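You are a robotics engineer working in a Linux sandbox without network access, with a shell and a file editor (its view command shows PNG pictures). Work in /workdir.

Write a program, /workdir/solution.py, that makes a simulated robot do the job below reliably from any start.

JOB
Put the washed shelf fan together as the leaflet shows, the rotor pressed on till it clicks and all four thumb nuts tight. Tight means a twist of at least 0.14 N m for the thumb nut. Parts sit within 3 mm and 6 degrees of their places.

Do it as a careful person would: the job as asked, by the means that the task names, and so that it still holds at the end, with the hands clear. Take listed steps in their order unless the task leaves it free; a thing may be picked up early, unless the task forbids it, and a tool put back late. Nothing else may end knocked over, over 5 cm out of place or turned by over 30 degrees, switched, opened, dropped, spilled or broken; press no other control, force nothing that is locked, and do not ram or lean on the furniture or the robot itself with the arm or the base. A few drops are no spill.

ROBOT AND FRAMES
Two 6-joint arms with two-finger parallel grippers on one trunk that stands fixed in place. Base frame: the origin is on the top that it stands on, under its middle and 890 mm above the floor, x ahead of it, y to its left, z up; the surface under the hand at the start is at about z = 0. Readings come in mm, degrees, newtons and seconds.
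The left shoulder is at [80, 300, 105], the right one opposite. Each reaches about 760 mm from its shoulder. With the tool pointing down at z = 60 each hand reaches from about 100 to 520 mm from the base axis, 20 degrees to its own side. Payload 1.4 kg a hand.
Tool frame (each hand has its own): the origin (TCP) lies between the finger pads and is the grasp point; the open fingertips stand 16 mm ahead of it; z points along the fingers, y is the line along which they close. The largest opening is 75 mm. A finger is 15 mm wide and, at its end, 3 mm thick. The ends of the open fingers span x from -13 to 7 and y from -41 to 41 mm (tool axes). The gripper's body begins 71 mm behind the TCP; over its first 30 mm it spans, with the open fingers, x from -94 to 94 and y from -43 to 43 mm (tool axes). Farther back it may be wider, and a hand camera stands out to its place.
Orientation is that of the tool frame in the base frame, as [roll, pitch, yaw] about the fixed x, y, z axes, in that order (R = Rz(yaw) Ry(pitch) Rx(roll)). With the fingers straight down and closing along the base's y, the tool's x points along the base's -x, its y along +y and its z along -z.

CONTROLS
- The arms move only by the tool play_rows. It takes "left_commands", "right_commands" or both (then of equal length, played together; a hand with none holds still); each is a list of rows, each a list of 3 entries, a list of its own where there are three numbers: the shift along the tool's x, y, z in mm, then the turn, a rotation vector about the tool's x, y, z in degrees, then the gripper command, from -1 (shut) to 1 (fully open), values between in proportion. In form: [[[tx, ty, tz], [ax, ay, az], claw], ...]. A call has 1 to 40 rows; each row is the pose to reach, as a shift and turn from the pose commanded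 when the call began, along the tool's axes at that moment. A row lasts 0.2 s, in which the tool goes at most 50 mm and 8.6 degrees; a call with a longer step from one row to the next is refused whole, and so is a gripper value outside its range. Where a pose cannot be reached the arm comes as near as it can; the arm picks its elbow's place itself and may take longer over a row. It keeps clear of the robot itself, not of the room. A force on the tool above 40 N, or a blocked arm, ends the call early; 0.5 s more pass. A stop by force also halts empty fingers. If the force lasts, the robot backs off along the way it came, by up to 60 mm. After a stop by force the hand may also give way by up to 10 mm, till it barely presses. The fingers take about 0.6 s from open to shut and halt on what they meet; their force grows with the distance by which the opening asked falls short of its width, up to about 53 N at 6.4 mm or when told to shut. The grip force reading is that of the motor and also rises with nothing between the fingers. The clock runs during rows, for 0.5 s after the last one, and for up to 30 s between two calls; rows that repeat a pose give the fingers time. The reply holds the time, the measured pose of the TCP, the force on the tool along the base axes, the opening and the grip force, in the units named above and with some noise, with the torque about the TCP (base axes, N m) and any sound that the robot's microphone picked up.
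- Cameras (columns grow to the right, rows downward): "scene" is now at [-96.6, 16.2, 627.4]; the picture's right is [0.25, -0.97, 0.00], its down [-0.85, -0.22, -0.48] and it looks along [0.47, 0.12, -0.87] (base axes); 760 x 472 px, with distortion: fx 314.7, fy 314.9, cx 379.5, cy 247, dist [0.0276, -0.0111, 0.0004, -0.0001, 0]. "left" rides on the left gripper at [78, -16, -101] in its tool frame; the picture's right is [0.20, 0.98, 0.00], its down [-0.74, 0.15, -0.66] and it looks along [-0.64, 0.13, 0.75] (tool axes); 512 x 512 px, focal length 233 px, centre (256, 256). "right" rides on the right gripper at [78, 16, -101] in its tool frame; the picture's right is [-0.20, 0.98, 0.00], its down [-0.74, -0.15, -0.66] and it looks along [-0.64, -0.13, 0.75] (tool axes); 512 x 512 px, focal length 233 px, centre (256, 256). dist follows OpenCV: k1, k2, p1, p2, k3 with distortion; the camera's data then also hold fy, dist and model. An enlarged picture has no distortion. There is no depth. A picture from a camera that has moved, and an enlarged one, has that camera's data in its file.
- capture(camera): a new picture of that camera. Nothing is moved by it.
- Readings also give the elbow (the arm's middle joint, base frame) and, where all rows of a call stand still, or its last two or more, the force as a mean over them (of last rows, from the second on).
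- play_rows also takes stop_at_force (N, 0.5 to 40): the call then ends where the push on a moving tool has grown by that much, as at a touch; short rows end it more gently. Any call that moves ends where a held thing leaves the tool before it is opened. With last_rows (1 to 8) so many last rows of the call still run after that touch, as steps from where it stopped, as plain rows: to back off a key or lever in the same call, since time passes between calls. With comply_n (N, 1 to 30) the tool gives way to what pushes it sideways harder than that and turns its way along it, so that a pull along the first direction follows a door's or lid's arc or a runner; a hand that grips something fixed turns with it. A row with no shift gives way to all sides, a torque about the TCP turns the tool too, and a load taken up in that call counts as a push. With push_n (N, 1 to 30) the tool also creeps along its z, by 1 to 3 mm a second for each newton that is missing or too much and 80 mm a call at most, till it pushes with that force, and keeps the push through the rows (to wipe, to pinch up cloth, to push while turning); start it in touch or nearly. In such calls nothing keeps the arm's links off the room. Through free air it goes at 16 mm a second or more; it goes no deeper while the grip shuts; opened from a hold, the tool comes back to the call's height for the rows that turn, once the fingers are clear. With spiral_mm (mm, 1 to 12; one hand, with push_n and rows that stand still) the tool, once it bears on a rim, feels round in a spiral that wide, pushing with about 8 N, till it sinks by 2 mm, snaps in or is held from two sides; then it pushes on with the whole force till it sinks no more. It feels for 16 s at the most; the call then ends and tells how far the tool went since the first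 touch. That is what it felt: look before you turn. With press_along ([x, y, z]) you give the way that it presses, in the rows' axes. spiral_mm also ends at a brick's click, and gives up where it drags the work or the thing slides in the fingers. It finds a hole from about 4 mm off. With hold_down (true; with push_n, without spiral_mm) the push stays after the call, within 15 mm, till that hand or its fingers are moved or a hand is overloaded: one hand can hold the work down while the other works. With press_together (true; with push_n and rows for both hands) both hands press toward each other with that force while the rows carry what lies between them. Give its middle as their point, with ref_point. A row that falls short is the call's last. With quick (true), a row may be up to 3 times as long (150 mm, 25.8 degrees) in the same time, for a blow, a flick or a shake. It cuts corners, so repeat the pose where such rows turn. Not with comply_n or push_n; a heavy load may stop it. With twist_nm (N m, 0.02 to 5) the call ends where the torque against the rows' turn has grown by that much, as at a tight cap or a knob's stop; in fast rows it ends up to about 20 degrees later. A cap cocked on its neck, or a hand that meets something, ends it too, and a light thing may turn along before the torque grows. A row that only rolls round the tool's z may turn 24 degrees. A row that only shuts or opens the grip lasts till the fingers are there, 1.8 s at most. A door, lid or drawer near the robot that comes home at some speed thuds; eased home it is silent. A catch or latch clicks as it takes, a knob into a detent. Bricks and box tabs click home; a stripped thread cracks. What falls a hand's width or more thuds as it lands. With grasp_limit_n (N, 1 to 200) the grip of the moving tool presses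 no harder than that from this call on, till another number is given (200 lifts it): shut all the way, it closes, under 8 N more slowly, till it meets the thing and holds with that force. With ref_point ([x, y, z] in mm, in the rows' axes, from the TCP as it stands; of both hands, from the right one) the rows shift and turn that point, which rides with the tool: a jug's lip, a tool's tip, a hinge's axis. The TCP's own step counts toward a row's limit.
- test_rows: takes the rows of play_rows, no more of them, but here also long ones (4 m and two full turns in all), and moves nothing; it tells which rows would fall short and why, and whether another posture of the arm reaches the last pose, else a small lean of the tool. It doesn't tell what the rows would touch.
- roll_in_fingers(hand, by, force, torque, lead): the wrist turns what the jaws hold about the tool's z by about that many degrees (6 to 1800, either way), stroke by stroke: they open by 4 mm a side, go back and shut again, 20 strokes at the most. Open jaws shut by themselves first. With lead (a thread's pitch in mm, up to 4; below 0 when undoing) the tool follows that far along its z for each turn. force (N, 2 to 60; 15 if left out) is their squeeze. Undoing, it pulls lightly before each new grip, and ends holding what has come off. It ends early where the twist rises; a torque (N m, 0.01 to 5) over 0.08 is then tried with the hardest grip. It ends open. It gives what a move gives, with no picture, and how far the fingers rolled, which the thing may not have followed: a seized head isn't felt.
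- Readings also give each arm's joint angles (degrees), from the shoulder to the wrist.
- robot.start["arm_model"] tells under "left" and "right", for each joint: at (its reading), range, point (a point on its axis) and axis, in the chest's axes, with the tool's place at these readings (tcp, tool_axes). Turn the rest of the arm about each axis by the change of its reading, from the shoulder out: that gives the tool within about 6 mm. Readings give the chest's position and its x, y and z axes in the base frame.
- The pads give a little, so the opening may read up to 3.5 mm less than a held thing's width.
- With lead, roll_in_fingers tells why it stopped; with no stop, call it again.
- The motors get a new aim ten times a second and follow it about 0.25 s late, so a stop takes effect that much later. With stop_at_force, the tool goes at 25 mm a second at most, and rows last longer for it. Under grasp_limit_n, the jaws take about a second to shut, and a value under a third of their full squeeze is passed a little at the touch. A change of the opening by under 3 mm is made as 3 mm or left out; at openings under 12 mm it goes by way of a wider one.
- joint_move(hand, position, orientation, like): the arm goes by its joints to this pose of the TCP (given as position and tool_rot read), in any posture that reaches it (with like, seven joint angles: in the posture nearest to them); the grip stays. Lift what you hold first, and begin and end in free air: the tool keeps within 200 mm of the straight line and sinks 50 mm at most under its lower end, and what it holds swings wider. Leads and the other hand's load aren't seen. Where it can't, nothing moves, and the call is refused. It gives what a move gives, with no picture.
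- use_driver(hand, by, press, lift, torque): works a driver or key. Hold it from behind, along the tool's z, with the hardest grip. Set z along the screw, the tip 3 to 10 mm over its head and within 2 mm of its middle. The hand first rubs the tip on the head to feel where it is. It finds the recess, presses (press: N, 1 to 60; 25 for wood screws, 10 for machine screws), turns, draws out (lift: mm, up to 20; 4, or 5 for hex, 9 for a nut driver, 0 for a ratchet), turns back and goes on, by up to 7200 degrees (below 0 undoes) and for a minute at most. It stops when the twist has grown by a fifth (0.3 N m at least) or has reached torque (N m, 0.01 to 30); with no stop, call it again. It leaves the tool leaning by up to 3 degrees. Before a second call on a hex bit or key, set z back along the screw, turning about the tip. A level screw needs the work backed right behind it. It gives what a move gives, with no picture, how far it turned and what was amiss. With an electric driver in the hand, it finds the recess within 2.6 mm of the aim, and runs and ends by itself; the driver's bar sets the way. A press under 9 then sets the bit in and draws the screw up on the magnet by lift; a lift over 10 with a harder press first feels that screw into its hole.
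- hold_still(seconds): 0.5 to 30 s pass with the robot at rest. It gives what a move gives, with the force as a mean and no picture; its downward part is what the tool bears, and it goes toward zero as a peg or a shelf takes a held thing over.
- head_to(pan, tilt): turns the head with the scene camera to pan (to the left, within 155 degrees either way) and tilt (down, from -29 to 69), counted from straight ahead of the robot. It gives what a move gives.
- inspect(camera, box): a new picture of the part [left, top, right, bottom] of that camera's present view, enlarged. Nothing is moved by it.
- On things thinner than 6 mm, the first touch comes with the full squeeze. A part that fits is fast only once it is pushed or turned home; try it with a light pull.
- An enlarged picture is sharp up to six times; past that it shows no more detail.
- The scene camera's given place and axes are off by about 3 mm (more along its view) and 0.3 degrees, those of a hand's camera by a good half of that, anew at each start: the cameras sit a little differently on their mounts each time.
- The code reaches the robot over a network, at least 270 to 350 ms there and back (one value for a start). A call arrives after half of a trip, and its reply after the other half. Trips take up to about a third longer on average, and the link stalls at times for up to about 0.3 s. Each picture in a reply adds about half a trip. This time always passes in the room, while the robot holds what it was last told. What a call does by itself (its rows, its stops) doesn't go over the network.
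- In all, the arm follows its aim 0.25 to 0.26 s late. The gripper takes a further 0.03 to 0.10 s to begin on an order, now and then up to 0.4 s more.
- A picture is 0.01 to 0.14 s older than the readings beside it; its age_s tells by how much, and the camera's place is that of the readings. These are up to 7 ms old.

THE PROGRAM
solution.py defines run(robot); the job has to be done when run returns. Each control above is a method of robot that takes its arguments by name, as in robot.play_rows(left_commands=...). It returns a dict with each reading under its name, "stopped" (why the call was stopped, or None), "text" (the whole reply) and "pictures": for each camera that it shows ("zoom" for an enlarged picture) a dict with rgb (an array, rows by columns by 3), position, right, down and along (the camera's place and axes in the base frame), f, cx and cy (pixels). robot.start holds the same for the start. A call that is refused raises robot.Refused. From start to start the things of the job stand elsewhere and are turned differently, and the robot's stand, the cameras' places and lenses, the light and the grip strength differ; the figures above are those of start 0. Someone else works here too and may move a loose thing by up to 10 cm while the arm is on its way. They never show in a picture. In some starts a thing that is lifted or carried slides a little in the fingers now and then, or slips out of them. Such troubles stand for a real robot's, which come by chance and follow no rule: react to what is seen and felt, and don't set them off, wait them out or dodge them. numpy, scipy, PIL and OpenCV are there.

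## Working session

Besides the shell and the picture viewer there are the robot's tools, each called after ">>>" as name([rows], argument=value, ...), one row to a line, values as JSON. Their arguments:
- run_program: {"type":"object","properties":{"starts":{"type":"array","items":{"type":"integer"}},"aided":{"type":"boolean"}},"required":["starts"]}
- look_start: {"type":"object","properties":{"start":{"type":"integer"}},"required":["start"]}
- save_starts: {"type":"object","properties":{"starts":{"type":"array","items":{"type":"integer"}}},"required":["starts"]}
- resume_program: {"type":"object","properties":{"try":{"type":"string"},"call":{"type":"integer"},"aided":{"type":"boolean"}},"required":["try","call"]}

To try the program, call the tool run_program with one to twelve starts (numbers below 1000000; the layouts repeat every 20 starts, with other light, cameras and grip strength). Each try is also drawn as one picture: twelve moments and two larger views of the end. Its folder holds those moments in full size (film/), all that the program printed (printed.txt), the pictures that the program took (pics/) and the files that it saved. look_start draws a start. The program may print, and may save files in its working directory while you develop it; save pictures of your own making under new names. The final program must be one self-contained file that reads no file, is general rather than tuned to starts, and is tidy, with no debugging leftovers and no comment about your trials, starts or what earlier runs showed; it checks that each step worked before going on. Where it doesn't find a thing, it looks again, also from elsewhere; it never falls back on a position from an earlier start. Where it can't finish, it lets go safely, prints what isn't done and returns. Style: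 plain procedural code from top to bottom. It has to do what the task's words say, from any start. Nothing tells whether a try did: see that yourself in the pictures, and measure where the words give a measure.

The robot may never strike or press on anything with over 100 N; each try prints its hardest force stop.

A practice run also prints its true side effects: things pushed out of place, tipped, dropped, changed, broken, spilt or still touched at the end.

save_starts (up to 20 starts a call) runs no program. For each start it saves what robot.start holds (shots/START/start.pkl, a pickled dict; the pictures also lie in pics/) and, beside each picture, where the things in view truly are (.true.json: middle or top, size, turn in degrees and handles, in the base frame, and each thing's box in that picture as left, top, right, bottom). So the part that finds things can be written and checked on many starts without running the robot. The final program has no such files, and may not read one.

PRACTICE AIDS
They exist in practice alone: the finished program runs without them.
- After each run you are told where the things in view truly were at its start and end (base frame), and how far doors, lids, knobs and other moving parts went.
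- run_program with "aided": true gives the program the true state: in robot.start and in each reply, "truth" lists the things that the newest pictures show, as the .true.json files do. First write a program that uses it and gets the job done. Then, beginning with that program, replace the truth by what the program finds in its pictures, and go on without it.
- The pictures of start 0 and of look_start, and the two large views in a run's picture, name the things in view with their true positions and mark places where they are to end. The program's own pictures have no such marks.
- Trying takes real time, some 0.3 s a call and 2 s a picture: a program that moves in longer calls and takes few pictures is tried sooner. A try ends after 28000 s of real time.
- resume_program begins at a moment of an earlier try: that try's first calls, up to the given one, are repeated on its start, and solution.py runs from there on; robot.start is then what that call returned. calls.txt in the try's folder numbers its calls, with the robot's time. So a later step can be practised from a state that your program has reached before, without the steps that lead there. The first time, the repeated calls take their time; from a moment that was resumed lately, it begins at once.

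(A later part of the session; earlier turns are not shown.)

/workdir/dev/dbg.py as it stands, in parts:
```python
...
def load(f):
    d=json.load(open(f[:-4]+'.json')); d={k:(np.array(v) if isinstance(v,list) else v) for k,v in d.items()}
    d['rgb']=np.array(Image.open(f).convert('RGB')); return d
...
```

```bash
cd /workdir/dev; cat p1_geom.py p2_shapes.py p3_fit.py
```

```text
from types import SimpleNamespace

import cv2
import numpy as np
from scipy.spatial.transform import Rotation

X, Y, Z = np.eye(3)

# ---------------------------------------------------------------- poses (4 x 4, mm and degrees)


def unit(v):
    return v / np.maximum(np.linalg.norm(v, axis=-1, keepdims=True), 1e-9)


def rot(vector):
    return cv2.Rodrigues(np.radians(np.asarray(vector, float)))[0]


def rotvec(matrix):
    return Rotation.from_matrix(matrix[:3, :3]).as_rotvec(degrees=True)


def frame(position=(0, 0, 0), rotation=np.eye(3)):
    pose = np.eye(4)
    pose[:3, :3], pose[:3, 3] = rotation, position
    return pose


def inv(pose):
    return frame(-pose[:3, :3].T @ pose[:3, 3], pose[:3, :3].T)


def apply(pose, points):
    return np.asarray(points, float) @ pose[:3, :3].T + pose[:3, 3]


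def twist(step):
    return frame(step[:3], rot(step[3:]))


def untwist(pose):
    return np.r_[pose[:3, 3], rotvec(pose)]


def shifted(pose, by):
    return frame(by) @ pose


def heading(vector):
    return np.degrees(np.arctan2(vector[1], vector[0]))


def angle(a, b):
    return np.degrees(np.arccos(np.clip(unit(a) @ unit(b), -1, 1)))


def wrap(degrees, period=360):
    return (degrees + period / 2) % period - period / 2


def polar(radius, degrees, z=0.0):
    return np.array([radius * np.cos(np.radians(degrees)), radius * np.sin(np.radians(degrees)), z])


def turn_onto(a, b):
    """The smallest rotation that lays direction a on direction b."""
    return rot(unit(np.cross(a, b)) * angle(a, b))

# ---------------------------------------------------------------- the parts' shapes
# A part's frame has its origin in the middle of its underside, z up. An edge point is a row of:
# place, tangent, outward direction, tone (how the inside differs from the outside), and the
# normals of the two faces that meet there.

ANY, DARK, LIGHT, BLUE, BRASS = range(5)
D = dict(a=60., zt=38., bore=56.9, n=68.9, nz=12., ly0=-18.1, ly1=42.1, lz0=14.9, lz1=33.9, disc=21., dz=4.5, sr=2.5,
         fa=59.85, fz=10.8, fb=10.3, fr=53.95, fw=2., fh=3.25, gk=15., gz=17., ge=7.5, gh=3.25, gt=2., gr0=21.3, gr1=55.3, gwz=3., gw=.8, gs=1., gsz=1.,
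         hub=21., nr=9.9, nh=2.6, nc=5.7, nch=.8,
         Ar=54., Aa=17.3, Az=19.5, Br=54., Bz=11.9, Cr=54., Ca=-17.2, Cz=4.4, Dr=36.8, Da=10.6, Dz=19.5, Er=36.8, Ea=-24.3, Ez=4.4, Fa=5.3, Fz=19.5, Ga=-29.9, Gz=4.4)


def edge_rows(places, tangents, face_a, face_b, tone, outward=None):
    face_a, face_b = np.asarray(face_a, float), np.asarray(face_b, float)
    outward = face_a + face_b if outward is None else outward
    columns = np.broadcast_arrays(places, tangents, outward, face_a, face_b)
    return np.column_stack(list(columns) + [np.full(len(places), tone)])


def line(a, b, face_a, face_b, tone, step=3.0, outward=None):
    a, b = np.asarray(a, float), np.asarray(b, float)
    count = max(2, int(np.linalg.norm(b - a) / step))
    along = (np.arange(count) + 0.5)[:, None] / count
    return edge_rows(a + along * (b - a), unit(b - a), face_a, face_b, tone, outward)


def rim(centre, radius, up, tone, step=3.0, hole=False):
    """The edge between a cylinder's wall and its top (up = 1) or bottom (up = -1)."""
    turns = np.linspace(0, 2 * np.pi, max(12, int(2 * np.pi * radius / step)), endpoint=False)
    radial = np.column_stack([np.cos(turns), np.sin(turns), 0 * turns])
    return edge_rows(np.asarray(centre) + radius * radial, np.cross(Z, radial),
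                     -radial if hole else radial, up * Z, tone)


def flanks(centre, radius, top, eye, tone, step=1.5):
    """The two outlines of an upright cylinder as seen from eye."""
    centre = np.asarray(centre, float)
    toward = eye - centre
    spread = np.degrees(np.arccos(min(1.0, radius / max(np.hypot(*toward[:2]), 1e-6))))
    rows = []
    for side in (-1, 1):
        out = polar(1, heading(toward) + side * spread)
        foot = centre + radius * out
        rows.append(line(foot, [foot[0], foot[1], top], unit(toward), -unit(toward), tone, step, out))
    return np.vstack(rows)


def repeated(rows, count):
    rows = np.vstack(rows)
    copies = []
    for k in range(count):
        copy = rows.copy()
        copy[:, :15] = (rows[:, :15].reshape(-1, 3) @ rot(Z * 360 * k / count).T).reshape(-1, 15)
        copies.append(copy)
    return np.vstack(copies)


def studs():
    return [np.array([x, y, 0.0]) for x in (-52.5, 52.5) for y in (-52.5, 52.5)]


def housing_edges(eye):
    a, zt, n, nz = D['a'], D['zt'], D['n'], D['nz']
    y0, y1, z0, z1 = D['ly0'], D['ly1'], D['lz0'], D['lz1']
    label = [line([-a, y0, z], [-a, y1, z], -X, X, LIGHT, 3, out) for z, out in ((z0, -Z), (z1, Z))]
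    label += [line([-a, y, z0], [-a, y, z1], -X, X, LIGHT, 3, out) for y, out in ((y0, -Y), (y1, Y))]
    side = [line([a, -48, zt], [a, 48, zt], X, Z, DARK),
            line([n, -n, nz], [n, n, nz], X, Z, BLUE, 4),
            line([n, -n, 0], [n, n, 0], X, -Z, BLUE, 4)]
    return np.vstack([repeated(side, 4), rim([0, 0, zt], D['bore'], 1, DARK, hole=True),
                      rim([0, 0, 0], D['bore'], -1, DARK, hole=True),
                      rim([0, 0, D['dz']], D['disc'], 1, DARK), rim([0, 0, 0], D['disc'], -1, DARK)]
                     + label + [flanks(s + Z * (zt + 1), D['sr'], 61, eye, ANY, 3) for s in studs()])


def housing_solid(p):
    square, radius, z = np.abs(p[..., :2]).max(-1), np.hypot(p[..., 0], p[..., 1]), p[..., 2]
    return (((square < 60) & (radius > 56.5) & (z < 38)) | ((square > 60) & (square < 68.5) & (z < 12))
            | ((radius < 15) & (z < 22)))


def rotor_edges(eye):
    d = D
    outline = [polar(22, d['Fa'], d['Fz']), polar(d['Dr'], d['Da'], d['Dz']), polar(d['Ar'], d['Aa'], d['Az']), polar(d['Br'], 0, d['Bz']),
               polar(d['Cr'], d['Ca'], d['Cz']), polar(d['Er'], d['Ea'], d['Ez']), polar(22, d['Ga'], d['Gz'])]
    middle = np.mean(outline, axis=0)
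    vane = [line(a, b, Z, -Z, ANY, 3, unit((a + b) / 2 - middle)) for a, b in zip(outline, outline[1:])]
    return np.vstack([repeated(vane, 7), rim([0, 0, 29.3], D['hub'], 1, ANY, 2), flanks([0, 0, 20], D['hub'], 29, eye, ANY)])


def rotor_solid(p):
    return (np.hypot(p[..., 0], p[..., 1]) < 21) & (p[..., 2] > 0) & (p[..., 2] < 29.5)


def filter_edges(eye):
    a, z, r, w = D['fa'], D['fz'], D['fr'], D['fw']
    quarter = [line([a, -a, z], [a, a, z], X, Z, BLUE), line([a, -a, 0], [a, a, 0], X, -Z, BLUE),
               line([4, w, D['fb']], [r - 3, w, D['fb']], Y, Z, BLUE), line([4, -w, D['fb']], [r - 3, -w, D['fb']], -Y, Z, BLUE),
               rim([52.5, 52.5, z], D['fh'], 1, LIGHT, 1.5, hole=True)]
    holes = quarter[-1]
    holes[:, 9:12] = -Z
    return np.vstack([repeated(quarter, 4), rim([0, 0, z], r, 1, BLUE, hole=True)])


def filter_solid(p):
    return (np.abs(p[..., :2]).max(-1) < 60.3) & (p[..., 2] > 0) & (p[..., 2] < D['fz'] - .3)


def guard_edges(eye):
    d = D
    corner = np.array([52.5, 52.5, d['gt']])
    eyelet = [rim(corner, d['ge'], 1, ANY, 1.5), rim(corner - Z * d['gt'], d['ge'], -1, ANY, 1.5),
              rim(corner, d['gh'], 1, ANY, 1.2, hole=True)]
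    rows = [repeated(eyelet, 4), rim([0, 0, d['gz'] - .5], d['gk'], 1, DARK, 1.5), flanks([0, 0, 5], d['gk'], d['gz'] - 1, eye, DARK)]
    wires = [rim([0, 0, d['gwz']], r, 1, ANY, 9) for r in np.linspace(d['gr0'], d['gr1'], 6)[2:]]
    wires.append(repeated([line(polar(18, 45, d['gsz']), polar(65, 45, d['gsz']), Z, Z, ANY, 5)], 4))
    wires = np.vstack(wires)
    toward = unit(eye - wires[:, :3])
    across = unit(np.cross(wires[:, 3:6], toward))
    for side in (-1, 1):
        rows.append(edge_rows(wires[:, :3] + side * d['gw'] * across, wires[:, 3:6], toward, -toward, ANY, side * across))
    return np.vstack(rows)


def guard_solid(p):
    return (np.hypot(p[..., 0], p[..., 1]) < 15) & (p[..., 2] > 0) & (p[..., 2] < 16.5)


def nut_edges(eye):
    r, c = D['nr'], D['nch']
    bore = rim([0, 0, 15], D['nh'], 1, LIGHT, 1, hole=True)
    bore[:, 9:12] = -Z
    bore = bore if eye[2] > 15 else bore[:0]
    entry = rim([0, 0, .9], D['nh'], -1, LIGHT, 1, hole=True)
    entry[:, 9:12] = Z
    entry = entry if eye[2] < 0 else entry[:0]
    return np.vstack([rim([0, 0, 15 - c], r, 1, BRASS, 1.2), rim([0, 0, 4 + c], r, -1, BRASS, 1.2),
                      flanks([0, 0, 5], r, 14, eye, BRASS, 1.2), rim([0, 0, 0], D['nc'], -1, ANY, 1.2),
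                      flanks([0, 0, 0], D['nc'], 4, eye, ANY, 1.2), bore, entry])


def nut_solid(p):
    radius, z = np.hypot(p[..., 0], p[..., 1]), p[..., 2]
    return (z > 0.2) & (z < 14.5) & (radius > 3) & (radius < np.where(z > 4.5, 9.6, 5.3))


FINGER = np.array([[5.96, 17.94, -36.87], [5.78, 7.5, -11.69], [5.69, 2.65, 15.43],
                   [5.05, 0.32, 16.04], [-6.14, 0.18, 15.76], [-29.14, 0.55, -11.93]])


def finger_edges(eye):
    """The finger on the +y side, its pad in the plane y = 0."""
    faces = [(X, Y), (X, Y), (X, Z), (-Y, Z), (-Y, unit(Z * 0.6 - X))]
    return np.vstack([line(a, b, *two, DARK, 1.5) for a, b, two in zip(FINGER, FINGER[1:], faces)])


def finger_solid(p):
    x, y, back = p[..., 0], p[..., 1], 16 - p[..., 2]
    return ((back > 0) & (back < 80) & (x < 5.8) & (x > -6 - 0.83 * back)
            & (y > 0.3) & (y < np.maximum(2.5 + 0.18 * back, 0.41 * back - 4)))


def fingers(width):
    """Where the two fingers are in the tool's frame; the second is the mirror image of the first."""
    return [("finger", frame(Y * side * width / 2, np.diag([1.0, side, 1.0]))) for side in (1, -1)]


def hand_solid(width):
    """What the hand hides from its own camera, with a margin."""
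    def solid(p):
        x, y, back = p[..., 0], np.abs(p[..., 1]) - width / 2, 17 - p[..., 2]
        finger = (x < 7) & (x > -7 - 0.83 * back) & (y > -1) & (y < np.maximum(3.5 + 0.18 * back, 0.41 * back - 3))
        return (back > 0) & (finger | ((back > 68) & (x < 10) & (y < 30)))
    return solid


EDGES = dict(finger=finger_edges, housing=housing_edges, rotor=rotor_edges, filter=filter_edges, guard=guard_edges, nut=nut_edges)
SOLID = dict(finger=finger_solid, housing=housing_solid, rotor=rotor_solid, filter=filter_solid, guard=guard_solid, nut=nut_solid)

# ---------------------------------------------------------------- fitting shapes to pictures


def make_view(picture):
    """A picture with its camera's pose, in the form that the fitting works on."""
    axes = np.column_stack([picture["right"], picture["down"], picture["along"]])
    rgb = np.asarray(picture["rgb"], np.float32)
    return dict(rgb=rgb, pose=frame(picture["position"], Rotation.from_matrix(axes).as_matrix()),
                f=picture["f"], centre=np.array([picture["cx"], picture["cy"]]) - 0.5,
                size=np.array(rgb.shape[1::-1]))


def project(view, points):
    local = apply(inv(view["pose"]), points)
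    return local[..., :2] / np.maximum(local[..., 2:], 1.0) * view["f"] + view["centre"]


def on_level(view, pixel, z):
    """The point at height z that shows at this pixel."""
    eye = view["pose"][:3, 3]
    ray = view["pose"][:3, :3] @ np.r_[(np.asarray(pixel) - view["centre"]) / view["f"], 1]
    return eye + ray * (z - eye[2]) / min(ray[2], -0.05)


def hidden(points, eye, solid, pose=np.eye(4)):
    reach = np.r_[1.5:12:1.5, 12:170:3.0][:, None]
    return solid(apply(inv(pose), points[:, None] + unit(eye - points)[:, None] * reach)).any(1)


def outline(view, kind, pose, covers=()):
    """The edge points of a part that show as outlines in this view, in the part's frame."""
    eye = apply(inv(pose), view["pose"][:3, 3])
    rows = EDGES[kind](eye)
    toward = unit(eye - rows[:, :3])
    facing = np.column_stack([np.sum(toward * rows[:, 9:12], 1), np.sum(toward * rows[:, 12:15], 1)])
    rows = rows[(facing.max(1) > 0.03) & (facing.min(1) < 0)]
    pixels = project(view, apply(pose, rows[:, :3]))
    rows = rows[np.all((pixels > 4) & (pixels < view["size"] - 5), 1)]
    points = rows[:, :3] + 0.4 * unit(rows[:, 6:9])
    covered = hidden(points, eye, SOLID[kind])
    for solid, where in covers:
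        covered |= hidden(points, eye, solid, inv(pose) @ where)
    return rows[~covered]


def group_outline(view, targets, pose, covers):
    """The outline of several parts, each given as (kind, pose within the group), in the group's frame."""
    rows = []
    for kind, place in targets:
        others = [(SOLID[k], pose @ p) for k, p in targets if k != kind]
        part = outline(view, kind, pose @ place, list(covers) + others)
        part[:, :3] = apply(place, part[:, :3])
        part[:, 3:9] = (part[:, 3:9].reshape(-1, 3) @ place[:3, :3].T).reshape(-1, 6)
        rows.append(part)
    return np.vstack(rows)


def edge_normals(view, pose, rows):
    """Where edge points fall in the picture, their outward normals there, and pixels per mm."""
    points = apply(pose, rows[:, :3])
    pixels = project(view, points)
    along = unit(project(view, apply(pose, rows[:, :3] + 0.1 * rows[:, 3:6])) - pixels)
    normals = along[:, ::-1] * [1, -1]
    outward = project(view, apply(pose, rows[:, :3] + 0.1 * rows[:, 6:9])) - pixels
    normals *= np.where(np.sum(normals * outward, 1) < 0, -1, 1)[:, None]
    return pixels, normals, view["f"] / np.maximum((points - view["pose"][:3, 3]) @ view["pose"][:3, 2], 20)


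def step_strength(inner, outer, tone):
    """How strongly the step from the inner to the outer colour is of the expected kind."""
    level = (inner + outer).mean(-1) / 2 + 30
    lighter = (outer - inner).mean(-1) / level
    warmth = [(c[..., 0] - c[..., 2]) / (c[..., 0] + c[..., 2] + 30) for c in (inner, outer)]
    size = np.linalg.norm(outer - inner, axis=-1) / 1.7 / level + np.abs(warmth[1] - warmth[0])
    agrees = np.select([tone == DARK, tone == LIGHT, tone == BLUE, tone == BRASS],
                       [lighter, -lighter, warmth[1] - warmth[0], warmth[0] - warmth[1]], size)
    return np.minimum(size, 3 * np.maximum(agrees, 0))


def find_edges(view, pixels, normals, tone, reach):
    """The three best steps across each edge point, as offsets along the normal, with strengths."""
    pitch = max(1.0, reach / 14)
    image = view["rgb"] if pitch < 1.5 else cv2.GaussianBlur(view["rgb"], (0, 0), pitch / 2)
    half = int(reach / pitch) + 3
    offsets = np.arange(-half, half + 1) * pitch
    profile = 0
    for slide in (-1.5, 0, 1.5):
        at = pixels[:, None] + normals[:, None] * offsets[:, None] + (normals[:, None, ::-1] * [1, -1]) * slide * pitch
        at = at.astype(np.float32)
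        profile = profile + cv2.remap(image, at[..., 0], at[..., 1], cv2.INTER_LINEAR, borderMode=cv2.BORDER_REPLICATE) / 3
    strength = step_strength(profile[:, :-2], profile[:, 2:], tone[:, None])
    before, here, after = strength[:, :-2], strength[:, 1:-1], strength[:, 2:]
    peaks = np.where((here >= before) & (here > after), here, 0)
    best = np.argsort(-peaks, 1)[:, :3]
    before, here, after, peaks = (np.take_along_axis(v, best, 1) for v in (before, here, after, peaks))
    between = np.clip((before - after) / (2 * (before - 2 * here + after) - 1e-9), -0.5, 0.5)
    return offsets[2:-2][best] + between * pitch, peaks


def fit(view, targets, pose, reaches=(4, 2, 1), slack=(10, 10, 10, 5, 5, 10), covers=()):
    """Move a rigid group of parts, each given as (kind, pose within the group), from pose onto its
    outlines. reaches are the search widths in mm, slack is how far the first pose may be off.
    Returns the pose and the share of the outline that was found in place."""
    first, share = pose, 0.0
    stiffness = 1 / np.square(slack)
    for reach in reaches:
        rows = group_outline(view, targets, pose, covers)
        if len(rows) < 15:
            return pose, 0.0
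        pixels, normals, scale = edge_normals(view, pose, rows)
        offsets, strengths = find_edges(view, pixels, normals, rows[:, 15], max(2.0, reach * np.median(scale)))
        trust = np.clip((strengths - 0.03) / 0.12, 0, 1) * np.sqrt(strengths / (strengths[:, :1] + 1e-9))
        finest = np.maximum(0.2, 0.5 / scale)
        for shrink in (0.8, 0.6, 0.45, 0.35, 0.25, 0.25):
            now = project(view, apply(pose, rows[:, :3]))
            gaps = (offsets - np.sum((now - pixels) * normals, 1)[:, None]) / scale[:, None]
            width = np.maximum(reach * shrink, finest)
            weights = trust / (1 + (gaps / width[:, None]) ** 2) ** 2
            choice = weights.argmax(1)[:, None]
            gap, weight = (np.take_along_axis(v, choice, 1)[:, 0] for v in (gaps, weights))
            slopes = np.column_stack([
                np.sum((project(view, apply(pose @ twist(0.01 * e), rows[:, :3])) - now) * normals, 1) / scale / 0.01
                for e in np.eye(6)])
            weight = weight / (2.5 * width) ** 2
            normal = slopes.T @ (slopes * weight[:, None]) + np.diag(stiffness)
            pull = slopes.T @ (weight * gap) - stiffness * untwist(inv(first) @ pose)
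            pose = pose @ twist(np.linalg.solve(normal, pull))
        share = float(np.mean(((np.abs(gaps) < 2 * finest[:, None]) * trust).max(1)))
        view["last"] = (rows, gaps, weights)
    return pose, share


def edge_maps(view, shrink, tones):
    """For each tone and each of 16 directions, where a reduced picture has such an edge."""
    image = cv2.GaussianBlur(cv2.resize(view["rgb"], None, fx=shrink, fy=shrink, interpolation=cv2.INTER_AREA), (0, 0), 0.6)
    maps = {}
    steps = [[cv2.warpAffine(image, np.float32([[1, 0, s * d[0]], [0, 1, s * d[1]]]), image.shape[1::-1],
                             borderMode=cv2.BORDER_REPLICATE) for s in (1, -1)]
             for d in (polar(1, 22.5 * k) for k in range(16))]
    plain = [step_strength(*steps[k], np.array(ANY)) for k in range(8)]
    for tone in tones:
        for k in range(16):
            strength = plain[k % 8] if tone == ANY else step_strength(*steps[k], np.array(tone))
            clear = np.maximum(strength - 1.5 * plain[(k + 4) % 8], 0) / (strength + 0.08)
            maps[tone, k] = cv2.dilate(clear.astype(np.float32), np.ones((2, 2)))
    return maps


def search(view, targets, guesses, radius, grain=1.5, covers=(), keep=3):
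    """Slide each guessed pose over the picture by up to radius (mm). Returns the best poses."""
    scale = view["f"] / max(apply(inv(view["pose"]), guesses[0][:3, 3])[2], 30)
    shrink = min(1.0, 1 / (grain * scale))
    span = int(radius * scale * shrink) + 1
    maps, found = None, []
    for pose in guesses:
        rows = group_outline(view, targets, pose, covers)
        if len(rows) < 15:
            continue
        pixels, normals, _ = edge_normals(view, pose, rows)
        if maps is None:
            tones = np.unique(np.vstack([EDGES[kind](Z * 100) for kind, _ in targets])[:, 15]).astype(int)
            maps = {key: np.pad(m, span + 1) for key, m in edge_maps(view, shrink, tones).items()}
        cells = np.round((pixels + 0.5) * shrink).astype(int) + 1
        bins = np.round(np.degrees(np.arctan2(normals[:, 1], normals[:, 0])) / 22.5).astype(int) % 16
        score = sum(maps[int(tone), k][v:v + 2 * span + 1, u:u + 2 * span + 1]
                    for (u, v), k, tone in zip(cells, bins, rows[:, 15])) / (len(rows) + 20)
        for v, u in np.argwhere((score == cv2.dilate(score, np.ones((7, 7)))) & (score > 0.7 * score.max())):
            pixel = project(view, pose[:3, 3]) + (np.array([u, v]) - span) / shrink
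            found.append((score[v, u], frame(on_level(view, pixel, pose[2, 3]), pose[:3, :3])))
    return [pose for _, pose in sorted(found, key=lambda item: -item[0])[:keep]]


def locate(view, targets, guesses, radius, grain=1.5, covers=(), slack=(10, 10, 10, 5, 5, 10), keep=3):
    """The best fit to be had near any of the guessed poses, and its share."""
    fits = [fit(view, targets, pose, grain * np.array([3, 2, 1.2, 0.7, 0.5]), slack, covers)
            for pose in search(view, targets, guesses, radius, grain, covers, keep)]
    return max(fits, key=lambda item: item[1], default=(guesses[0], 0.0))
```

```bash
cd /workdir/dev; cat p4_arm.py p5_look.py
```

```text
# ---------------------------------------------------------------- the arms
# arm.q is what the motors read, arm.lag how far the command lies beyond that (friction, load),
# and arm.bias + arm.gap how far the real joints lie from the reading (offsets, backlash).

JOINTS = [0, 1, 3, 4, 5, 6]
FRICTION = np.array([0.18, 0.55, 0.25, 0.28, 0.28, 0.28])
BACKLASH = np.array([0.17, 0, 0, 0, 0, 0])
LIMIT_MARGIN = 2.0


def reading_pose(reply, hand):
    turn = Rotation.from_euler("xyz", reply[hand + "_tool_rot"], degrees=True).as_matrix()
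    return frame(reply[hand + "_position"], turn)


def make_arm(robot, hand):
    start = robot.start
    model, chest = start["arm_model"][hand], np.array(start["chest position"])
    arm = SimpleNamespace(
        robot=robot, hand=hand, at=np.array(model["at"])[JOINTS], limits=np.array(model["range"])[JOINTS],
        points=np.array(model["point"])[JOINTS] + chest, axes=unit(np.array(model["axis"])[JOINTS]),
        rest=frame(model["tcp"] + chest, Rotation.from_matrix(np.transpose(model["tool_axes"])).as_matrix()),
        bias=np.zeros(6), gap=np.zeros(6), lag=np.zeros(6), claw=1.0, held=None, parked=False)
    arm.q = arm.at
    arm.mount = arm.given_mount = inv(reading_pose(start, hand)) @ make_view(start["pictures"][hand])["pose"]
    take_reading(arm, start)
    return arm


def kinematics(arm, q):
    """For rows of joint angles: the tool's poses and the Jacobians (per degree)."""
    q = np.atleast_2d(q)
    poses = np.tile(np.eye(4), (len(q), 1, 1))
    points, axes = np.empty((2, len(q), 6, 3))
    for i, (point, axis) in enumerate(zip(arm.points, arm.axes)):
        points[:, i], axes[:, i] = poses[:, :3, :3] @ point + poses[:, :3, 3], poses[:, :3, :3] @ axis
        link = np.tile(np.eye(4), (len(q), 1, 1))
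        link[:, :3, :3] = Rotation.from_rotvec(np.outer(q[:, i] - arm.at[i], axis), degrees=True).as_matrix()
        link[:, :3, 3] = point - link[:, :3, :3] @ point
        poses = poses @ link
    poses = poses @ arm.rest
    speeds = np.radians(np.cross(axes, poses[:, None, :3, 3] - points))
    return poses, np.concatenate([speeds, axes], 2).transpose(0, 2, 1)


def forward(arm, q):
    return kinematics(arm, q)[0][0]


def solve(arm, poses, q=None):
    """Joint angles for each of the poses, sought from q on, and whether they reach it."""
    poses = np.reshape(poses, (-1, 4, 4))
    if q is None:
        toward = poses[:, :3, 3] - arm.points[0]
        azimuth = np.degrees(np.arctan2(toward[:, 1], toward[:, 0]))
        facing = np.degrees(np.arctan2(-poses[:, 0, 1], poses[:, 1, 1]))
        q = np.tile([0, 20, 90, 60, 90, 0.0], (len(poses), 1))
        q[:, 0], q[:, 5] = azimuth * arm.axes[0, 2], wrap(facing - azimuth) * arm.axes[5, 2]
    q = np.array(np.broadcast_to(q, (len(poses), 6)), float)
    for _ in range(20):
        now, jacobians = kinematics(arm, q)
        turns = Rotation.from_matrix(poses[:, :3, :3] @ now[:, :3, :3].transpose(0, 2, 1)).as_rotvec(degrees=True)
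        errors = np.hstack([poses[:, :3, 3] - now[:, :3, 3], turns])
        if np.abs(errors).max() < 0.005:
            break
        across = jacobians.transpose(0, 2, 1)
        steps = np.linalg.solve(across @ jacobians + 1e-3 * np.eye(6), across @ errors[..., None])[..., 0]
        q += steps * np.minimum(1, 25 / (np.abs(steps).max(1, keepdims=True) + 1e-9))
    return q, np.abs(errors).max(1) < 0.1


def joint_room(arm, q):
    """How many degrees each joint is from the end of its usable range."""
    return np.minimum(q - arm.bias - arm.limits[:, 0], arm.limits[:, 1] - q + arm.bias) - LIMIT_MARGIN


def note_pose(arm, pose, seed):
    q = solve(arm, pose, seed)[0][0]
    arm.gap = np.clip(arm.gap - (q - arm.q), -BACKLASH, BACKLASH)
    arm.lag, arm.q = arm.lag - (q - arm.q), q


def take_reading(arm, reply):
    note_pose(arm, reading_pose(reply, arm.hand), np.array(reply[arm.hand + "_joint angles"])[JOINTS])
    arm.width = reply[arm.hand + "_width"]
    arm.force = np.array(reply[arm.hand + "_ft_force"])


def true_joints(arm):
    return arm.q + arm.bias + arm.gap


def tool(arm):
    return forward(arm, true_joints(arm))


def play(arm, commands, **options):
    """Send joint commands as rows. Returns the last reply."""
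    for first in range(0, len(commands), 40):
        part = np.array(commands[first:first + 40])
        start = inv(forward(arm, arm.q + arm.lag))
        steps = [untwist(start @ pose) for pose in kinematics(arm, part)[0]]
        rows = [[step[:3].tolist(), step[3:].tolist(), arm.claw] for step in steps]
        reply = arm.robot.play_rows(**{arm.hand + "_commands": rows}, **options)
        take_reading(arm, reply)
        if reply["stopped"]:
            arm.lag = np.zeros(6)
            break
        arm.lag = part[-1] - arm.q
    return reply


def follow(arm, path, free=True, **options):
    """Lead the real joints along path, against friction and backlash. After a move in free air,
    whatever the command is ahead by more than friction explains is a standing load."""
    held, lead, commands = true_joints(arm), arm.lag - arm.gap, []
    for q in list(path) + [path[-1]]:
        moving = np.abs(q - held) > 0.04
        lead = np.where(moving, np.sign(q - held) * (FRICTION + BACKLASH), lead)
        held = np.where(moving, q, held)
        commands.append(held - arm.bias + lead)
    reply = play(arm, commands, **options)
    if free:
        arm.lag = np.clip(arm.lag, -1.5 * FRICTION, 1.5 * FRICTION)
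    return reply


def within_reach(arm, pose, q):
    """Joint angles for pose; where the wrist can't bend that far, the fingers lean outward."""
    for _ in range(12):
        q = solve(arm, pose, q)[0][0]
        short = -joint_room(arm, q)[3]
        if short < 0.05:
            break
        across = np.cross(unit((pose[:3, 3] - arm.points[0]) * [1, 1, 0]), Z)
        pose = frame(pose[:3, 3], rot(across * min(0.55 * short + 0.05, 15)) @ pose[:3, :3])
    return q


def straight(arm, start, goal, q, step):
    """Joint angles along the straight way from pose start (at q) to pose goal."""
    shift, turn = goal[:3, 3] - start[:3, 3], rotvec(goal[:3, :3] @ start[:3, :3].T)
    count = int(max(np.linalg.norm(shift) / step, np.linalg.norm(turn) / 6)) + 1
    path = []
    for part in np.arange(1, count + 1) / count:
        q = within_reach(arm, frame(start[:3, 3] + part * shift, rot(part * turn) @ start[:3, :3]), q)
        path.append(q)
    return path


def swing(arm, start, goal):
    """Joint angles along the straight way in joint space, in steps that one row can make."""
    poses = kinematics(arm, np.linspace(start, goal, 9))[0]
    steps = np.array([untwist(inv(a) @ b) for a, b in zip(poses, poses[1:])])
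    count = int(8 * max(np.linalg.norm(steps[:, :3], axis=1).max() / 40, np.linalg.norm(steps[:, 3:], axis=1).max() / 7)) + 1
    return list(np.linspace(start, goal, count + 1)[1:])


def move(arm, goal, step=10.0, **options):
    return follow(arm, straight(arm, tool(arm), goal, true_joints(arm), step), **options)


def settle(arm, goal, within=0.7, tries=4):
    """Go to goal and correct till the readings agree with it."""
    for _ in range(tries):
        move(arm, goal)
        error = tool(arm)[:3, 3] - goal[:3, 3]
        if np.hypot(*error[:2]) < within and abs(error[2]) < 1.5 * within:
            break


def grip(arm, opening):
    arm.claw = float(np.clip(opening / 37.5 - 1, -1, 1))
    return play(arm, [arm.q + arm.lag] * 2)


def down(yaw, lean=0.0):
    """The tool pointing down and facing yaw, its fingers leaning forward by lean."""
    return rot(Z * yaw) @ rot(Y * (180 - lean))

# ---------------------------------------------------------------- looking with a hand's camera

HERE = np.eye(4)
RADIUS = dict(housing=100, rotor=56, filter=86, guard=83, nut=13)
HEIGHT = dict(housing=64, rotor=30, filter=11, guard=17, nut=15)
GRAIN = dict(housing=1.5, rotor=1.5, filter=1.5, guard=1.2, nut=0.6)


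def bounds(kind, pose, extra=0.0):
    return apply(pose, [polar(RADIUS[kind] + extra, a, z) for a in range(0, 360, 45) for z in (0, HEIGHT[kind])])


def zoom_box(view, points, least):
    """The box of the full picture that holds these points and has the picture's own shape."""
    pixels = np.clip(project(view, points), 0, view["size"])
    share = min(1.0, max(least, ((pixels.max(0) - pixels.min(0)) / view["size"]).max()))
    half = share * view["size"] / 2
    middle = np.clip((pixels.max(0) + pixels.min(0)) / 2, half, view["size"] - half)
    return np.round(np.r_[middle - half, middle + half]).astype(int).tolist()


def look(arm, points):
    """An enlarged picture of the hand's camera that shows these points."""
    lens = make_view(arm.robot.start["pictures"][arm.hand])
    lens["pose"] = tool(arm) @ arm.mount
    view = make_view(arm.robot.inspect(camera=arm.hand, box=zoom_box(lens, points, 0.22))["pictures"]["zoom"])
    note_pose(arm, view["pose"] @ inv(arm.given_mount), arm.q)
    view["pose"] = tool(arm) @ arm.mount
    return view


def own_covers(arm):
    return [(hand_solid(arm.width), tool(arm))]


def find_mount(arm):
    """Correct the camera's place on the hand by where it sees the open fingers."""
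    view = look(arm, apply(tool(arm), [[0, -62, -38], [0, 62, -38], [6, -45, 24], [6, 45, 24]]))
    pose, share = locate(view, fingers(arm.width), [tool(arm)], 6, 0.6, slack=(2, 2, 2, 0.1, 0.1, 0.1))
    if share > 0.6:
        arm.mount = inv(pose) @ view["pose"]
    return share > 0.6


def anchor(job, arm, view, radius, covers=()):
    """Correct the arm's joint offsets by where its camera sees the housing and what is on it."""
    pose, share = locate(view, job.built, [job.housing], radius, covers=own_covers(arm) + list(covers),
                         slack=(10, 10, 10, 3, 3, 3))
    if share < 0.5:
        return False
    q = true_joints(arm)
    arm.bias = arm.bias + solve(arm, job.housing @ inv(pose) @ tool(arm), q)[0][0] - q
    view["pose"] = tool(arm) @ arm.mount
    return True


def see_held(arm, view, radius):
    """Measure how the held part sits in the fingers."""
    part = arm.held
    pose, share = locate(view, [(part.kind, HERE)], [tool(arm) @ part.in_hand], radius, GRAIN[part.kind],
                         own_covers(arm), slack=(3, 3, 3, 3, 3, 3))
    if share > 0.45:
        part.in_hand = inv(tool(arm)) @ pose
    return share > 0.45
```

```bash
cd /workdir/dev; cat p6_plan.py p7_hand.py; cat ../solution.py; cat devlog.py dbg.py
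```

```text
# ---------------------------------------------------------------- choosing grasps and ways

PINCH = np.array([0, 0, 11.0])
TIP_FLOOR = dict(rotor=21.5, filter=4.5, guard=6.0, nut=3.5)
GRIP_WIDTH = dict(rotor=42, filter=4, guard=31, nut=20)
OPENING = dict(rotor=60, filter=22, guard=48, nut=32)
SYMMETRY = dict(rotor=15, filter=90, guard=90, nut=15)
SEAT = dict(rotor=5.0, filter=38.0, guard=49.0, nut=51.0)
ENTRY = dict(rotor=38.0, filter=64.0, guard=64.0, nut=64.0)


def hand_points(opening):
    """Points on the hand's surface (tool frame), each with the room that it needs around it."""
    rows = []
    for back in (0, 5, 11, 18, 28, 40, 53, 66):
        thickness, far = max(2.6 + 0.18 * back, 0.41 * back - 4), -6 - 0.83 * back - 0.7 * max(0, back - 28)
        for x in np.linspace(far, 6, 2 + back // 14):
            rows += [[x, side * (opening / 2 + y), 16 - back, 1 + back / 12] for side in (-1, 1) for y in (0, thickness)]
    half = max(43, opening / 2 + 28)
    rows += [[x, y, z, 8] for x in (-94, -44, 6) for y in (-half, 0, half) for z in (-60, -101)]
    rows += [[78, y, -101, 26] for y in (-16, 16)] + [[-44, 0, z, 45] for z in (-130, -170)]
    return np.array(rows)


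def box_distance(points, half, top):
    outside = np.concatenate([np.abs(points[..., :2]) - half, points[..., 2:] - top], -1)
    return np.linalg.norm(np.maximum(outside, 0), axis=-1) + np.minimum(outside.max(-1), 0)


def post_distance(points, radius, top):
    outside = np.stack([np.hypot(points[..., 0], points[..., 1]) - radius, points[..., 2] - top], -1)
    return np.linalg.norm(np.maximum(outside, 0), axis=-1) + np.minimum(outside.max(-1), 0)


def room_around(job, points, ignore=None, housing=True):
    """How far each point is from the table, the board, the leaflet, the robot's feet and the parts."""
    local = apply(inv(job.housing), points)
    behind = (local[..., 0] - 160) * 0.81 - (local[..., 2] + 12) * 0.59
    room = [local[..., 2] + 12, box_distance(local, np.array([160, 260]), 0),
            np.maximum(-behind, np.abs(local[..., 1] - job.leaflet_y) - 210), post_distance(points, 60, 700)]
    room += [post_distance(points - arm.points[0] * [1, 1, 0], 65, 150) for arm in job.arms]
    if housing:
        room += [box_distance(local, 69, 12), box_distance(local, 61, 67)]
    for part in job.loose:
        if part is not ignore:
            inside = apply(inv(part.pose), points)
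            if part.kind in ("filter", "guard"):
                room.append(box_distance(inside, 61, HEIGHT[part.kind]))
            elif part.kind == "rotor":
                room.append(post_distance(inside, 55, 30))
            else:
                room.append(post_distance(points - apply(part.pose, Z * 8), 12, 10))
    return np.min(room, 0)


def pose_costs(job, arm, poses, opening, rise, ignore=None, housing=True):
    """How awkward each tool pose is, with the way straight up from it; inf where it won't do."""
    poses = np.array(poses)
    q, reached = solve(arm, poses)
    above, reached_above = solve(arm, frame(Z * rise) @ poses, q)
    spare = np.minimum(joint_room(arm, q), joint_room(arm, above))
    cost = np.sum(np.maximum(0, 1 - spare / [20, 20, 25, 14, 30, 25]) ** 2, 1) * 4 + (q[:, 5] / 120) ** 2
    hand = hand_points(opening)
    points = hand[:, :3] @ poses[:, :3, :3].transpose(0, 2, 1) + poses[:, None, :3, 3]
    room = (room_around(job, points, ignore, housing) - hand[:, 3]).min(1)
    sideways = (room_around(job, points + Z * 8, ignore, housing) - hand[:, 3]).min(1)
    cost += 5 * np.maximum(0, 1 - sideways / 8) ** 2
    return np.where(reached & reached_above & (spare.min(1) > 1) & (room > 0), cost, np.inf)


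def top_grasp(kind, yaw, lean):
    """The tool's pose, in the part's frame, that holds an upright part from above."""
    turn = down(yaw, lean)
    height = TIP_FLOOR[kind] + 5 * np.cos(np.radians(lean)) + 6 * abs(np.sin(np.radians(lean)))
    pinch = polar(-17 if kind == "filter" else 0, yaw, height)
    return frame(pinch - turn @ PINCH, turn)


def fitting_poses(job, kind, spot, in_hand):
    """The tool poses that put a part, held so, on its seat, for each way that it may be turned."""
    return [job.housing @ frame(spot + Z * SEAT[kind], rot(Z * yaw)) @ inv(in_hand) for yaw in range(0, 360, SYMMETRY[kind])]


def plan_direct(job, arm, part, spot, leans):
    """The best grasp by which this arm takes the part straight to its seat: (cost, grasp)."""
    kind = part.kind
    options = [(yaw, lean) for lean in leans for yaw in range(0, 360, 90 if kind == "filter" else 15)]
    grasps = np.array([top_grasp(kind, yaw, lean) for yaw, lean in options])
    taking = pose_costs(job, arm, part.pose @ grasps, OPENING[kind], 15, part)
    seat = job.housing @ frame(spot + Z * SEAT[kind])
    fitting = pose_costs(job, arm, seat @ grasps, OPENING[kind], ENTRY[kind] - SEAT[kind] + 4, part, housing=False)
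    yaws, leaning = np.array(options).T
    alike = (leaning[:, None] == leaning) & ((yaws[:, None] - yaws) % SYMMETRY[kind] == 0)
    costs = taking + np.where(alike, fitting, np.inf).min(1) + (leaning / 18) ** 2
    return costs.min(), grasps[costs.argmin()]


def load_points(arm):
    points = hand_points(arm.width)[:, :3]
    return points if arm.held is None else np.vstack([points, bounds(arm.held.kind, arm.held.in_hand)])


def raised(job, arm, pose, q):
    """The way straight up from pose till the hand and its load are above all that is on the board."""
    path, points = [], load_points(arm)
    for rise in range(15, 200, 15):
        if apply(forward(arm, q), points)[:, 2].min() > job.housing[2, 3] + 85:
            break
        q = within_reach(arm, shifted(pose, Z * rise), q)
        path.append(q)
    return path


def parking(arm, swivel):
    return np.array([swivel, -15, 65, 75, 90, 0])


def rise_path(job, arm):
    return [true_joints(arm)] + raised(job, arm, tool(arm), true_joints(arm))


def travel(job, arm, goal):
    """Up, across and down to goal; the other arm is put out of the way first."""
    for other in job.arms:
        if other is not arm:
            park(job, other)
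    q = within_reach(arm, goal, None)
    fall = ([q] + raised(job, arm, goal, q))[::-1]
    path = [true_joints(arm)] + swing(arm, true_joints(arm), parking(arm, fall[0][0])) if arm.parked else rise_path(job, arm)
    arm.parked = False
    across = np.array(swing(arm, path[-1], fall[0]))
    return follow(arm, path + list(across) + fall)


def park(job, arm):
    """Fold the arm up high, where it hides nothing and meets nothing."""
    if not arm.parked:
        path = rise_path(job, arm)
        path += swing(arm, path[-1], parking(arm, path[-1][0]))
        follow(arm, path + swing(arm, path[-1], parking(arm, 0)))
        arm.parked = True

# ---------------------------------------------------------------- taking and fitting a part


def see_part(job, arm, part, radius):
    """Measure a lying part's pose with the hand's camera."""
    view = look(arm, bounds(part.kind, part.pose, radius))
    covers = own_covers(arm) + [(housing_solid, job.housing)]
    slack = (8, 8, 4, 2, 2, 1) if part.kind == "nut" else (10, 10, 6, 4, 4, 5)
    pose, share = locate(view, [(part.kind, HERE)], [part.pose], radius, GRAIN[part.kind], covers, slack)
    if share > 0.45:
        part.pose = pose
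    return share > 0.45


def take(job, arm, part, grasp):
    """Pick the part up by this grasp. False if it wasn't there or didn't come along."""
    arm.claw = OPENING[part.kind] / 37.5 - 1
    travel(job, arm, shifted(part.pose @ grasp, Z * 40))
    if not see_part(job, arm, part, 18):
        return False
    settle(arm, shifted(part.pose @ grasp, Z * 16), 1.5, 2)
    if not see_part(job, arm, part, 6):
        return False
    settle(arm, part.pose @ grasp, 0.8)
    if not see_part(job, arm, part, 4):
        return False
    print("grasp error", untwist(inv(part.pose @ grasp) @ tool(arm)))
    grip(arm, 0)
    print("width", arm.width)
    part.in_hand = inv(tool(arm)) @ part.pose
    arm.held = part
    job.loose.remove(part)
    move(arm, shifted(tool(arm), Z * 25), 6)
    view = look(arm, bounds(part.kind, tool(arm) @ part.in_hand, 6))
    ok = see_held(arm, view, 5)
    print("held", ok, arm.width, untwist(part.in_hand @ grasp))
    return ok


def line_up(job, arm, spot):
    """Hold the part right above its seat. Returns the part's pose when seated."""
    part = arm.held
    kind = part.kind
    rise = ENTRY[kind] - SEAT[kind]
    poses = fitting_poses(job, kind, spot, part.in_hand)
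    costs = pose_costs(job, arm, poses, OPENING[kind], rise + 4, housing=False)
    print("fit costs", costs)
    seat = poses[costs.argmin()] @ part.in_hand
    travel(job, arm, shifted(seat, Z * (rise + 16)) @ inv(part.in_hand))
    for attempt in range(4):
        view = look(arm, np.vstack([bounds("housing", job.housing), bounds(kind, tool(arm) @ part.in_hand)]))
        held = see_held(arm, view, 4)
        found = anchor(job, arm, view, 12 if attempt == 0 else 4, [(SOLID[kind], tool(arm) @ part.in_hand)])
        error = untwist(inv(seat) @ tool(arm) @ part.in_hand)
        print("line up", held, found, error, arm.bias, arm.q)
        if attempt >= 2 and np.hypot(*error[:2]) < 0.8:
            break
        settle(arm, shifted(seat, Z * (rise + 4)) @ inv(part.in_hand), 0.6)
    return seat

import sys; sys.path.insert(0,'/workdir/dev')
import devlog
from lib import *
import lib, pickle
def truth(robot,name):
    return [t for t in robot.capture(camera='scene')['truth'] if name in t['name']]
def run(robot):
    robot=devlog.Spy(robot)
    job=SimpleNamespace(arms=[make_arm(robot,h) for h in('left','right')],built=[('housing',HERE)],leaflet_y=-70,loose=[])
    L,R=job.arms
    T=robot.start['truth']
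    for t in T:
        c=np.array(t['centre'])
        if 'housing' in t['name']: job.housing=frame(c*[1,1,0]+Z*12)
        for k in('rotor','filter','guard','nut'):
            if k in t['name']: job.loose.append(SimpleNamespace(kind=k,pose=frame(c*[1,1,0]+Z*12,rot(Z*(t['yaw']+22.3*(k=='rotor'))))))
    for a in job.arms:
        toward=job.housing[:3,3]-a.points[0]
        travel(job,a,frame(job.housing[:3,3]+Z*125-unit(toward*[1,1,0])*10,down(heading(toward),15)))
        print('mount',find_mount(a),untwist(a.mount@inv(a.given_mount)))
        print('anchor',anchor(job,a,look(a,bounds('housing',job.housing,20)),30),a.bias)
    part=[p for p in job.loose if p.kind=='rotor'][0]
    plans=[plan_direct(job,a,part,np.zeros(3),(0,10,20,30,40)) for a in job.arms]
    print([p[0] for p in plans]); i=int(np.argmin([p[0] for p in plans])); a=job.arms[i]
    if not take(job,a,part,plans[i][1]): return
    seat=line_up(job,a,np.zeros(3))
    for z in (25,15,10,6,3,0,-3,-6,-10,-15):
        r=move(a,shifted(seat,Z*z)@inv(part.in_hand),3,free=False)
        print(z,untwist(inv(seat)@tool(a)@part.in_hand),a.force,a.width)
        if r['stopped'] or 'click' in r['text']: break
    view=look(a,bounds('housing',job.housing)); see_held(a,view,4); anchor(job,a,view,4,[(SOLID['rotor'],seat)])
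    print('end',untwist(inv(seat)@tool(a)@part.in_hand))
    move(a,tool(a)); grip(a,60); a.held=None
    move(a,shifted(tool(a),Z*60))
    view=look(a,bounds('housing',job.housing)); anchor(job,a,view,4,[(SOLID['rotor'],seat)])
    p,s=lib.locate(view,[('rotor',HERE)],[seat],5,1.5,own_covers(a)+[(housing_solid,job.housing)])
    print(untwist(inv(job.housing)@p))
    park(job,a)
    pickle.dump([(a.bias,a.mount,a.given_mount) for a in job.arms],open('state.pkl','wb'))
"""wraps lib.locate / robot calls to keep overlays and a compact log"""
import lib, numpy as np, os, cv2, pickle, time
from dbg import draw
from PIL import Image
np.set_printoptions(precision=2,suppress=True,linewidth=200)
N=[0]; _locate=lib.locate
def locate(view,targets,guesses,radius,grain=1.5,covers=(),*a,**k):
    pose,share=_locate(view,targets,guesses,radius,grain,covers,*a,**k)
    N[0]+=1; os.makedirs('fits',exist_ok=True)
    name='+'.join(sorted({t[0] for t in targets}))
    d=lib.untwist(lib.inv(guesses[0])@pose)
    Image.fromarray(draw(view,[(t,pose@p) for t,p in targets],text=f'{N[0]} {name} {share:.2f}',covers=covers)).save(f'fits/{N[0]:03d}_{name}.jpg',quality=88)
    print(f'   fit {N[0]} {name} {share:.2f}',d)
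    return pose,share
lib.locate=locate
class Spy:
    def __init__(s,r): s.r=r; s.start=r.start; s.Refused=r.Refused; s.n=0
    def __getattr__(s,name):
        f=getattr(s.r,name)
        def g(**k):
            out=f(**k); s.n+=1
            known=('clock','left_','right_','chest','head pan','left joints allow','right joints allow')
            extra=[l for l in out['text'].split('\n') if not l.startswith(known) and 'times; it has' not in l and l!='taken']
            if extra or out['stopped']: print(f'   [{s.n} {name} t={out.get("clock")}]',out['stopped'],extra)
            return out
        return g
from lib import *
import json,pickle,glob
from PIL import Image
import sys; sys.path.insert(0,'/workdir')
from mont import mont
np.set_printoptions(precision=2,suppress=True,linewidth=200)
def load(f):
    d=json.load(open(f[:-4]+'.json')); d={k:(np.array(v) if isinstance(v,list) else v) for k,v in d.items()}
    d['rgb']=np.array(Image.open(f).convert('RGB')); return d
def draw(view,items,k=1,text=None,covers=()):
    im=cv2.resize(view['rgb'].astype(np.uint8),None,fx=k,fy=k,interpolation=cv2.INTER_CUBIC)
    cols=[(255,0,0),(0,255,0),(255,0,255),(0,255,255),(255,128,0)]
    for i,(kind,pose) in enumerate(items):
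        rows=outline(view,kind,pose,covers)
        for u in project(view,apply(pose,rows[:,:3])):
            cv2.circle(im,tuple((((u+.5)*k-.5)*16).astype(int)),16,cols[i%5],-1,cv2.LINE_AA,4)
    if text: cv2.putText(im,text,(4,16),0,.5,(255,255,0),1,cv2.LINE_AA)
    return im
I4=np.eye(4)
```

View /workdir/start0/pics/000_scene.png

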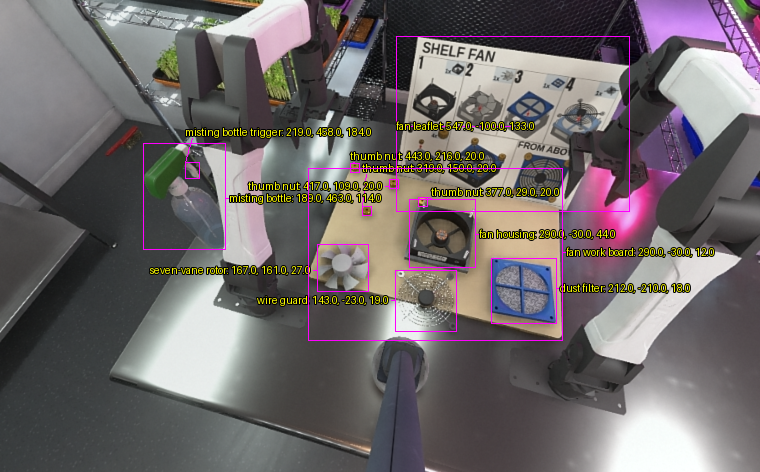

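```bash
cd /workdir; ls runs runs/007*; cat runs/007*/printed.txt | head -40; python3 -c "
import json
d=json.load(open('shots/0/pics/000_scene.true.json'))
for t in (d if isinstance(d,list) else d.get('things',d)): print(t)
"; ls shots/0 shots/0/pics
```

```text
runs:
002_start0
003_start0
004_start0
005_start2
006_start0
007_start0

runs/007_start0:
calls.txt
film
film.png
fits
pics
printed.txt
solution.py
   fit 1 finger 0.32 [-6.6   1.51  1.84 -0.    0.    0.01]
mount False [ 0. -0. -0.  0.  0.  0.]
   fit 2 housing 0.85 [ -0.07 -18.97   6.76  -3.62  -1.    -2.28]
anchor True [-0.56  1.57 -1.19  3.19  1.61  1.38]
   fit 3 finger 0.97 [-1.47  1.21  1.58 -0.01  0.02  0.  ]
mount True [ 1.47 -1.21 -1.58  0.01 -0.02 -0.  ]
   fit 4 housing 0.87 [ 1.39  3.38  1.97  1.11 -0.09 -0.2 ]
anchor True [ 0.36  0.51 -0.28  0.68  0.66 -0.  ]
[np.float64(0.43021410015310446), np.float64(0.39139287913472864)]
Traceback (most recent call last):
  File "solution.py", line 25, in run
    if not take(job,a,part,plans[i][1]): return
           ~~~~^^^^^^^^^^^^^^^^^^^^^^^^
  File "/workdir/dev/lib.py", line 831, in take
    travel(job, arm, shifted(part.pose @ grasp, Z * 40))
    ~~~~~~^^^^^^^^^^^^^^^^^^^^^^^^^^^^^^^^^^^^^^^^^^^^^^
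  File "/workdir/dev/lib.py", line 803, in travel
    return follow(arm, path + list(across) + fall)
  File "/workdir/dev/lib.py", line 548, in follow
    reply = play(arm, commands, **options)
  File "/workdir/dev/lib.py", line 530, in play
    reply = arm.robot.play_rows(**{arm.hand + "_commands": rows}, **options)
  File "/workdir/dev/devlog.py", line 21, in g
    out=f(**k); s.n+=1
Refused: row 9 steps farther than a row can; nothing moved
{'name': 'dust filter', 'centre': [212.0, -210.0, 18.0], 'size': [121.0, 121.0, 11.0], 'yaw': -86.0, 'tilt': 0, 'foot_top_z': [12.0, 23.0], 'box': [491, 258, 556, 323]}
{'name': 'wire guard', 'centre': [143.0, -23.0, 19.0], 'size': [120.0, 120.0, 17.0], 'yaw': 101.0, 'tilt': 1, 'foot_top_z': [10.0, 29.0], 'box': [395, 270, 456, 331]}
{'name': 'seven-vane rotor', 'centre': [167.0, 161.0, 27.0], 'size': [108.0, 107.0, 30.0], 'yaw': 45.0, 'tilt': 0, 'foot_top_z': [12.0, 42.0], 'box': [317, 244, 368, 291]}
{'name': 'thumb nut', 'centre': [319.0, 150.0, 20.0], 'size': [20.0, 20.0, 15.0], 'yaw': -132.0, 'tilt': 0, 'foot_top_z': [12.0, 27.0], 'box': [362, 206, 371, 215]}
{'name': 'thumb nut', 'centre': [443.0, 216.0, 20.0], 'size': [20.0, 20.0, 15.0], 'yaw': -31.0, 'tilt': 0, 'foot_top_z': [12.0, 27.0], 'box': [350, 163, 359, 172]}
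{'name': 'thumb nut', 'centre': [377.0, 29.0, 20.0], 'size': [20.0, 20.0, 15.0], 'yaw': -171.0, 'tilt': 0, 'foot_top_z': [12.0, 27.0], 'box': [418, 197, 427, 206]}
{'name': 'thumb nut', 'centre': [417.0, 109.0, 20.0], 'size': [20.0, 20.0, 15.0], 'yaw': -126.0, 'tilt': 0, 'foot_top_z': [12.0, 27.0], 'box': [389, 179, 398, 188]}
{'name': 'fan leaflet', 'centre': [547.0, -100.0, 133.0], 'size': [420.0, 193.0, 265.0], 'yaw': -90.0, 'tilt': 0, 'foot_top_z': [0.0, 265.0], 'box': [396, 36, 629, 211]}
{'name': 'misting bottle trigger', 'centre': [219.0, 458.0, 184.0], 'handles': [[225.0, 457.0, 179.0]], 'moves': 'turns', 'axis': [0.17, 0.98, 0.0], 'pivot': [214.0, 459.0, 203.0], 'now': -0.0, 'shut_open': [0.0, 20.0], 'box': [185, 162, 199, 178]}
{'name': 'misting bottle', 'centre': [189.0, 463.0, 114.0], 'size': [98.0, 72.0, 229.0], 'yaw': 170.0, 'tilt': 0, 'foot_top_z': [0.0, 229.0], 'box': [143, 143, 225, 249]}
{'name': 'fan housing', 'centre': [290.0, -30.0, 44.0], 'size': [120.0, 120.0, 64.0], 'yaw': -90.0, 'tilt': 0, 'foot_top_z': [12.0, 76.0], 'box': [409, 199, 475, 267]}
{'name': 'fan work board', 'centre': [290.0, -30.0, 12.0], 'size': [520.0, 320.0, 24.0], 'yaw': -90.0, 'tilt': 0, 'foot_top_z': [0.0, 24.0], 'box': [308, 168, 562, 340]}
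shots/0:
pics
start.pkl

shots/0/pics:
000_left.json
000_left.png
000_left.true.json
000_right.json
000_right.png
000_right.true.json
000_scene.json
000_scene.png
000_scene.true.json
```

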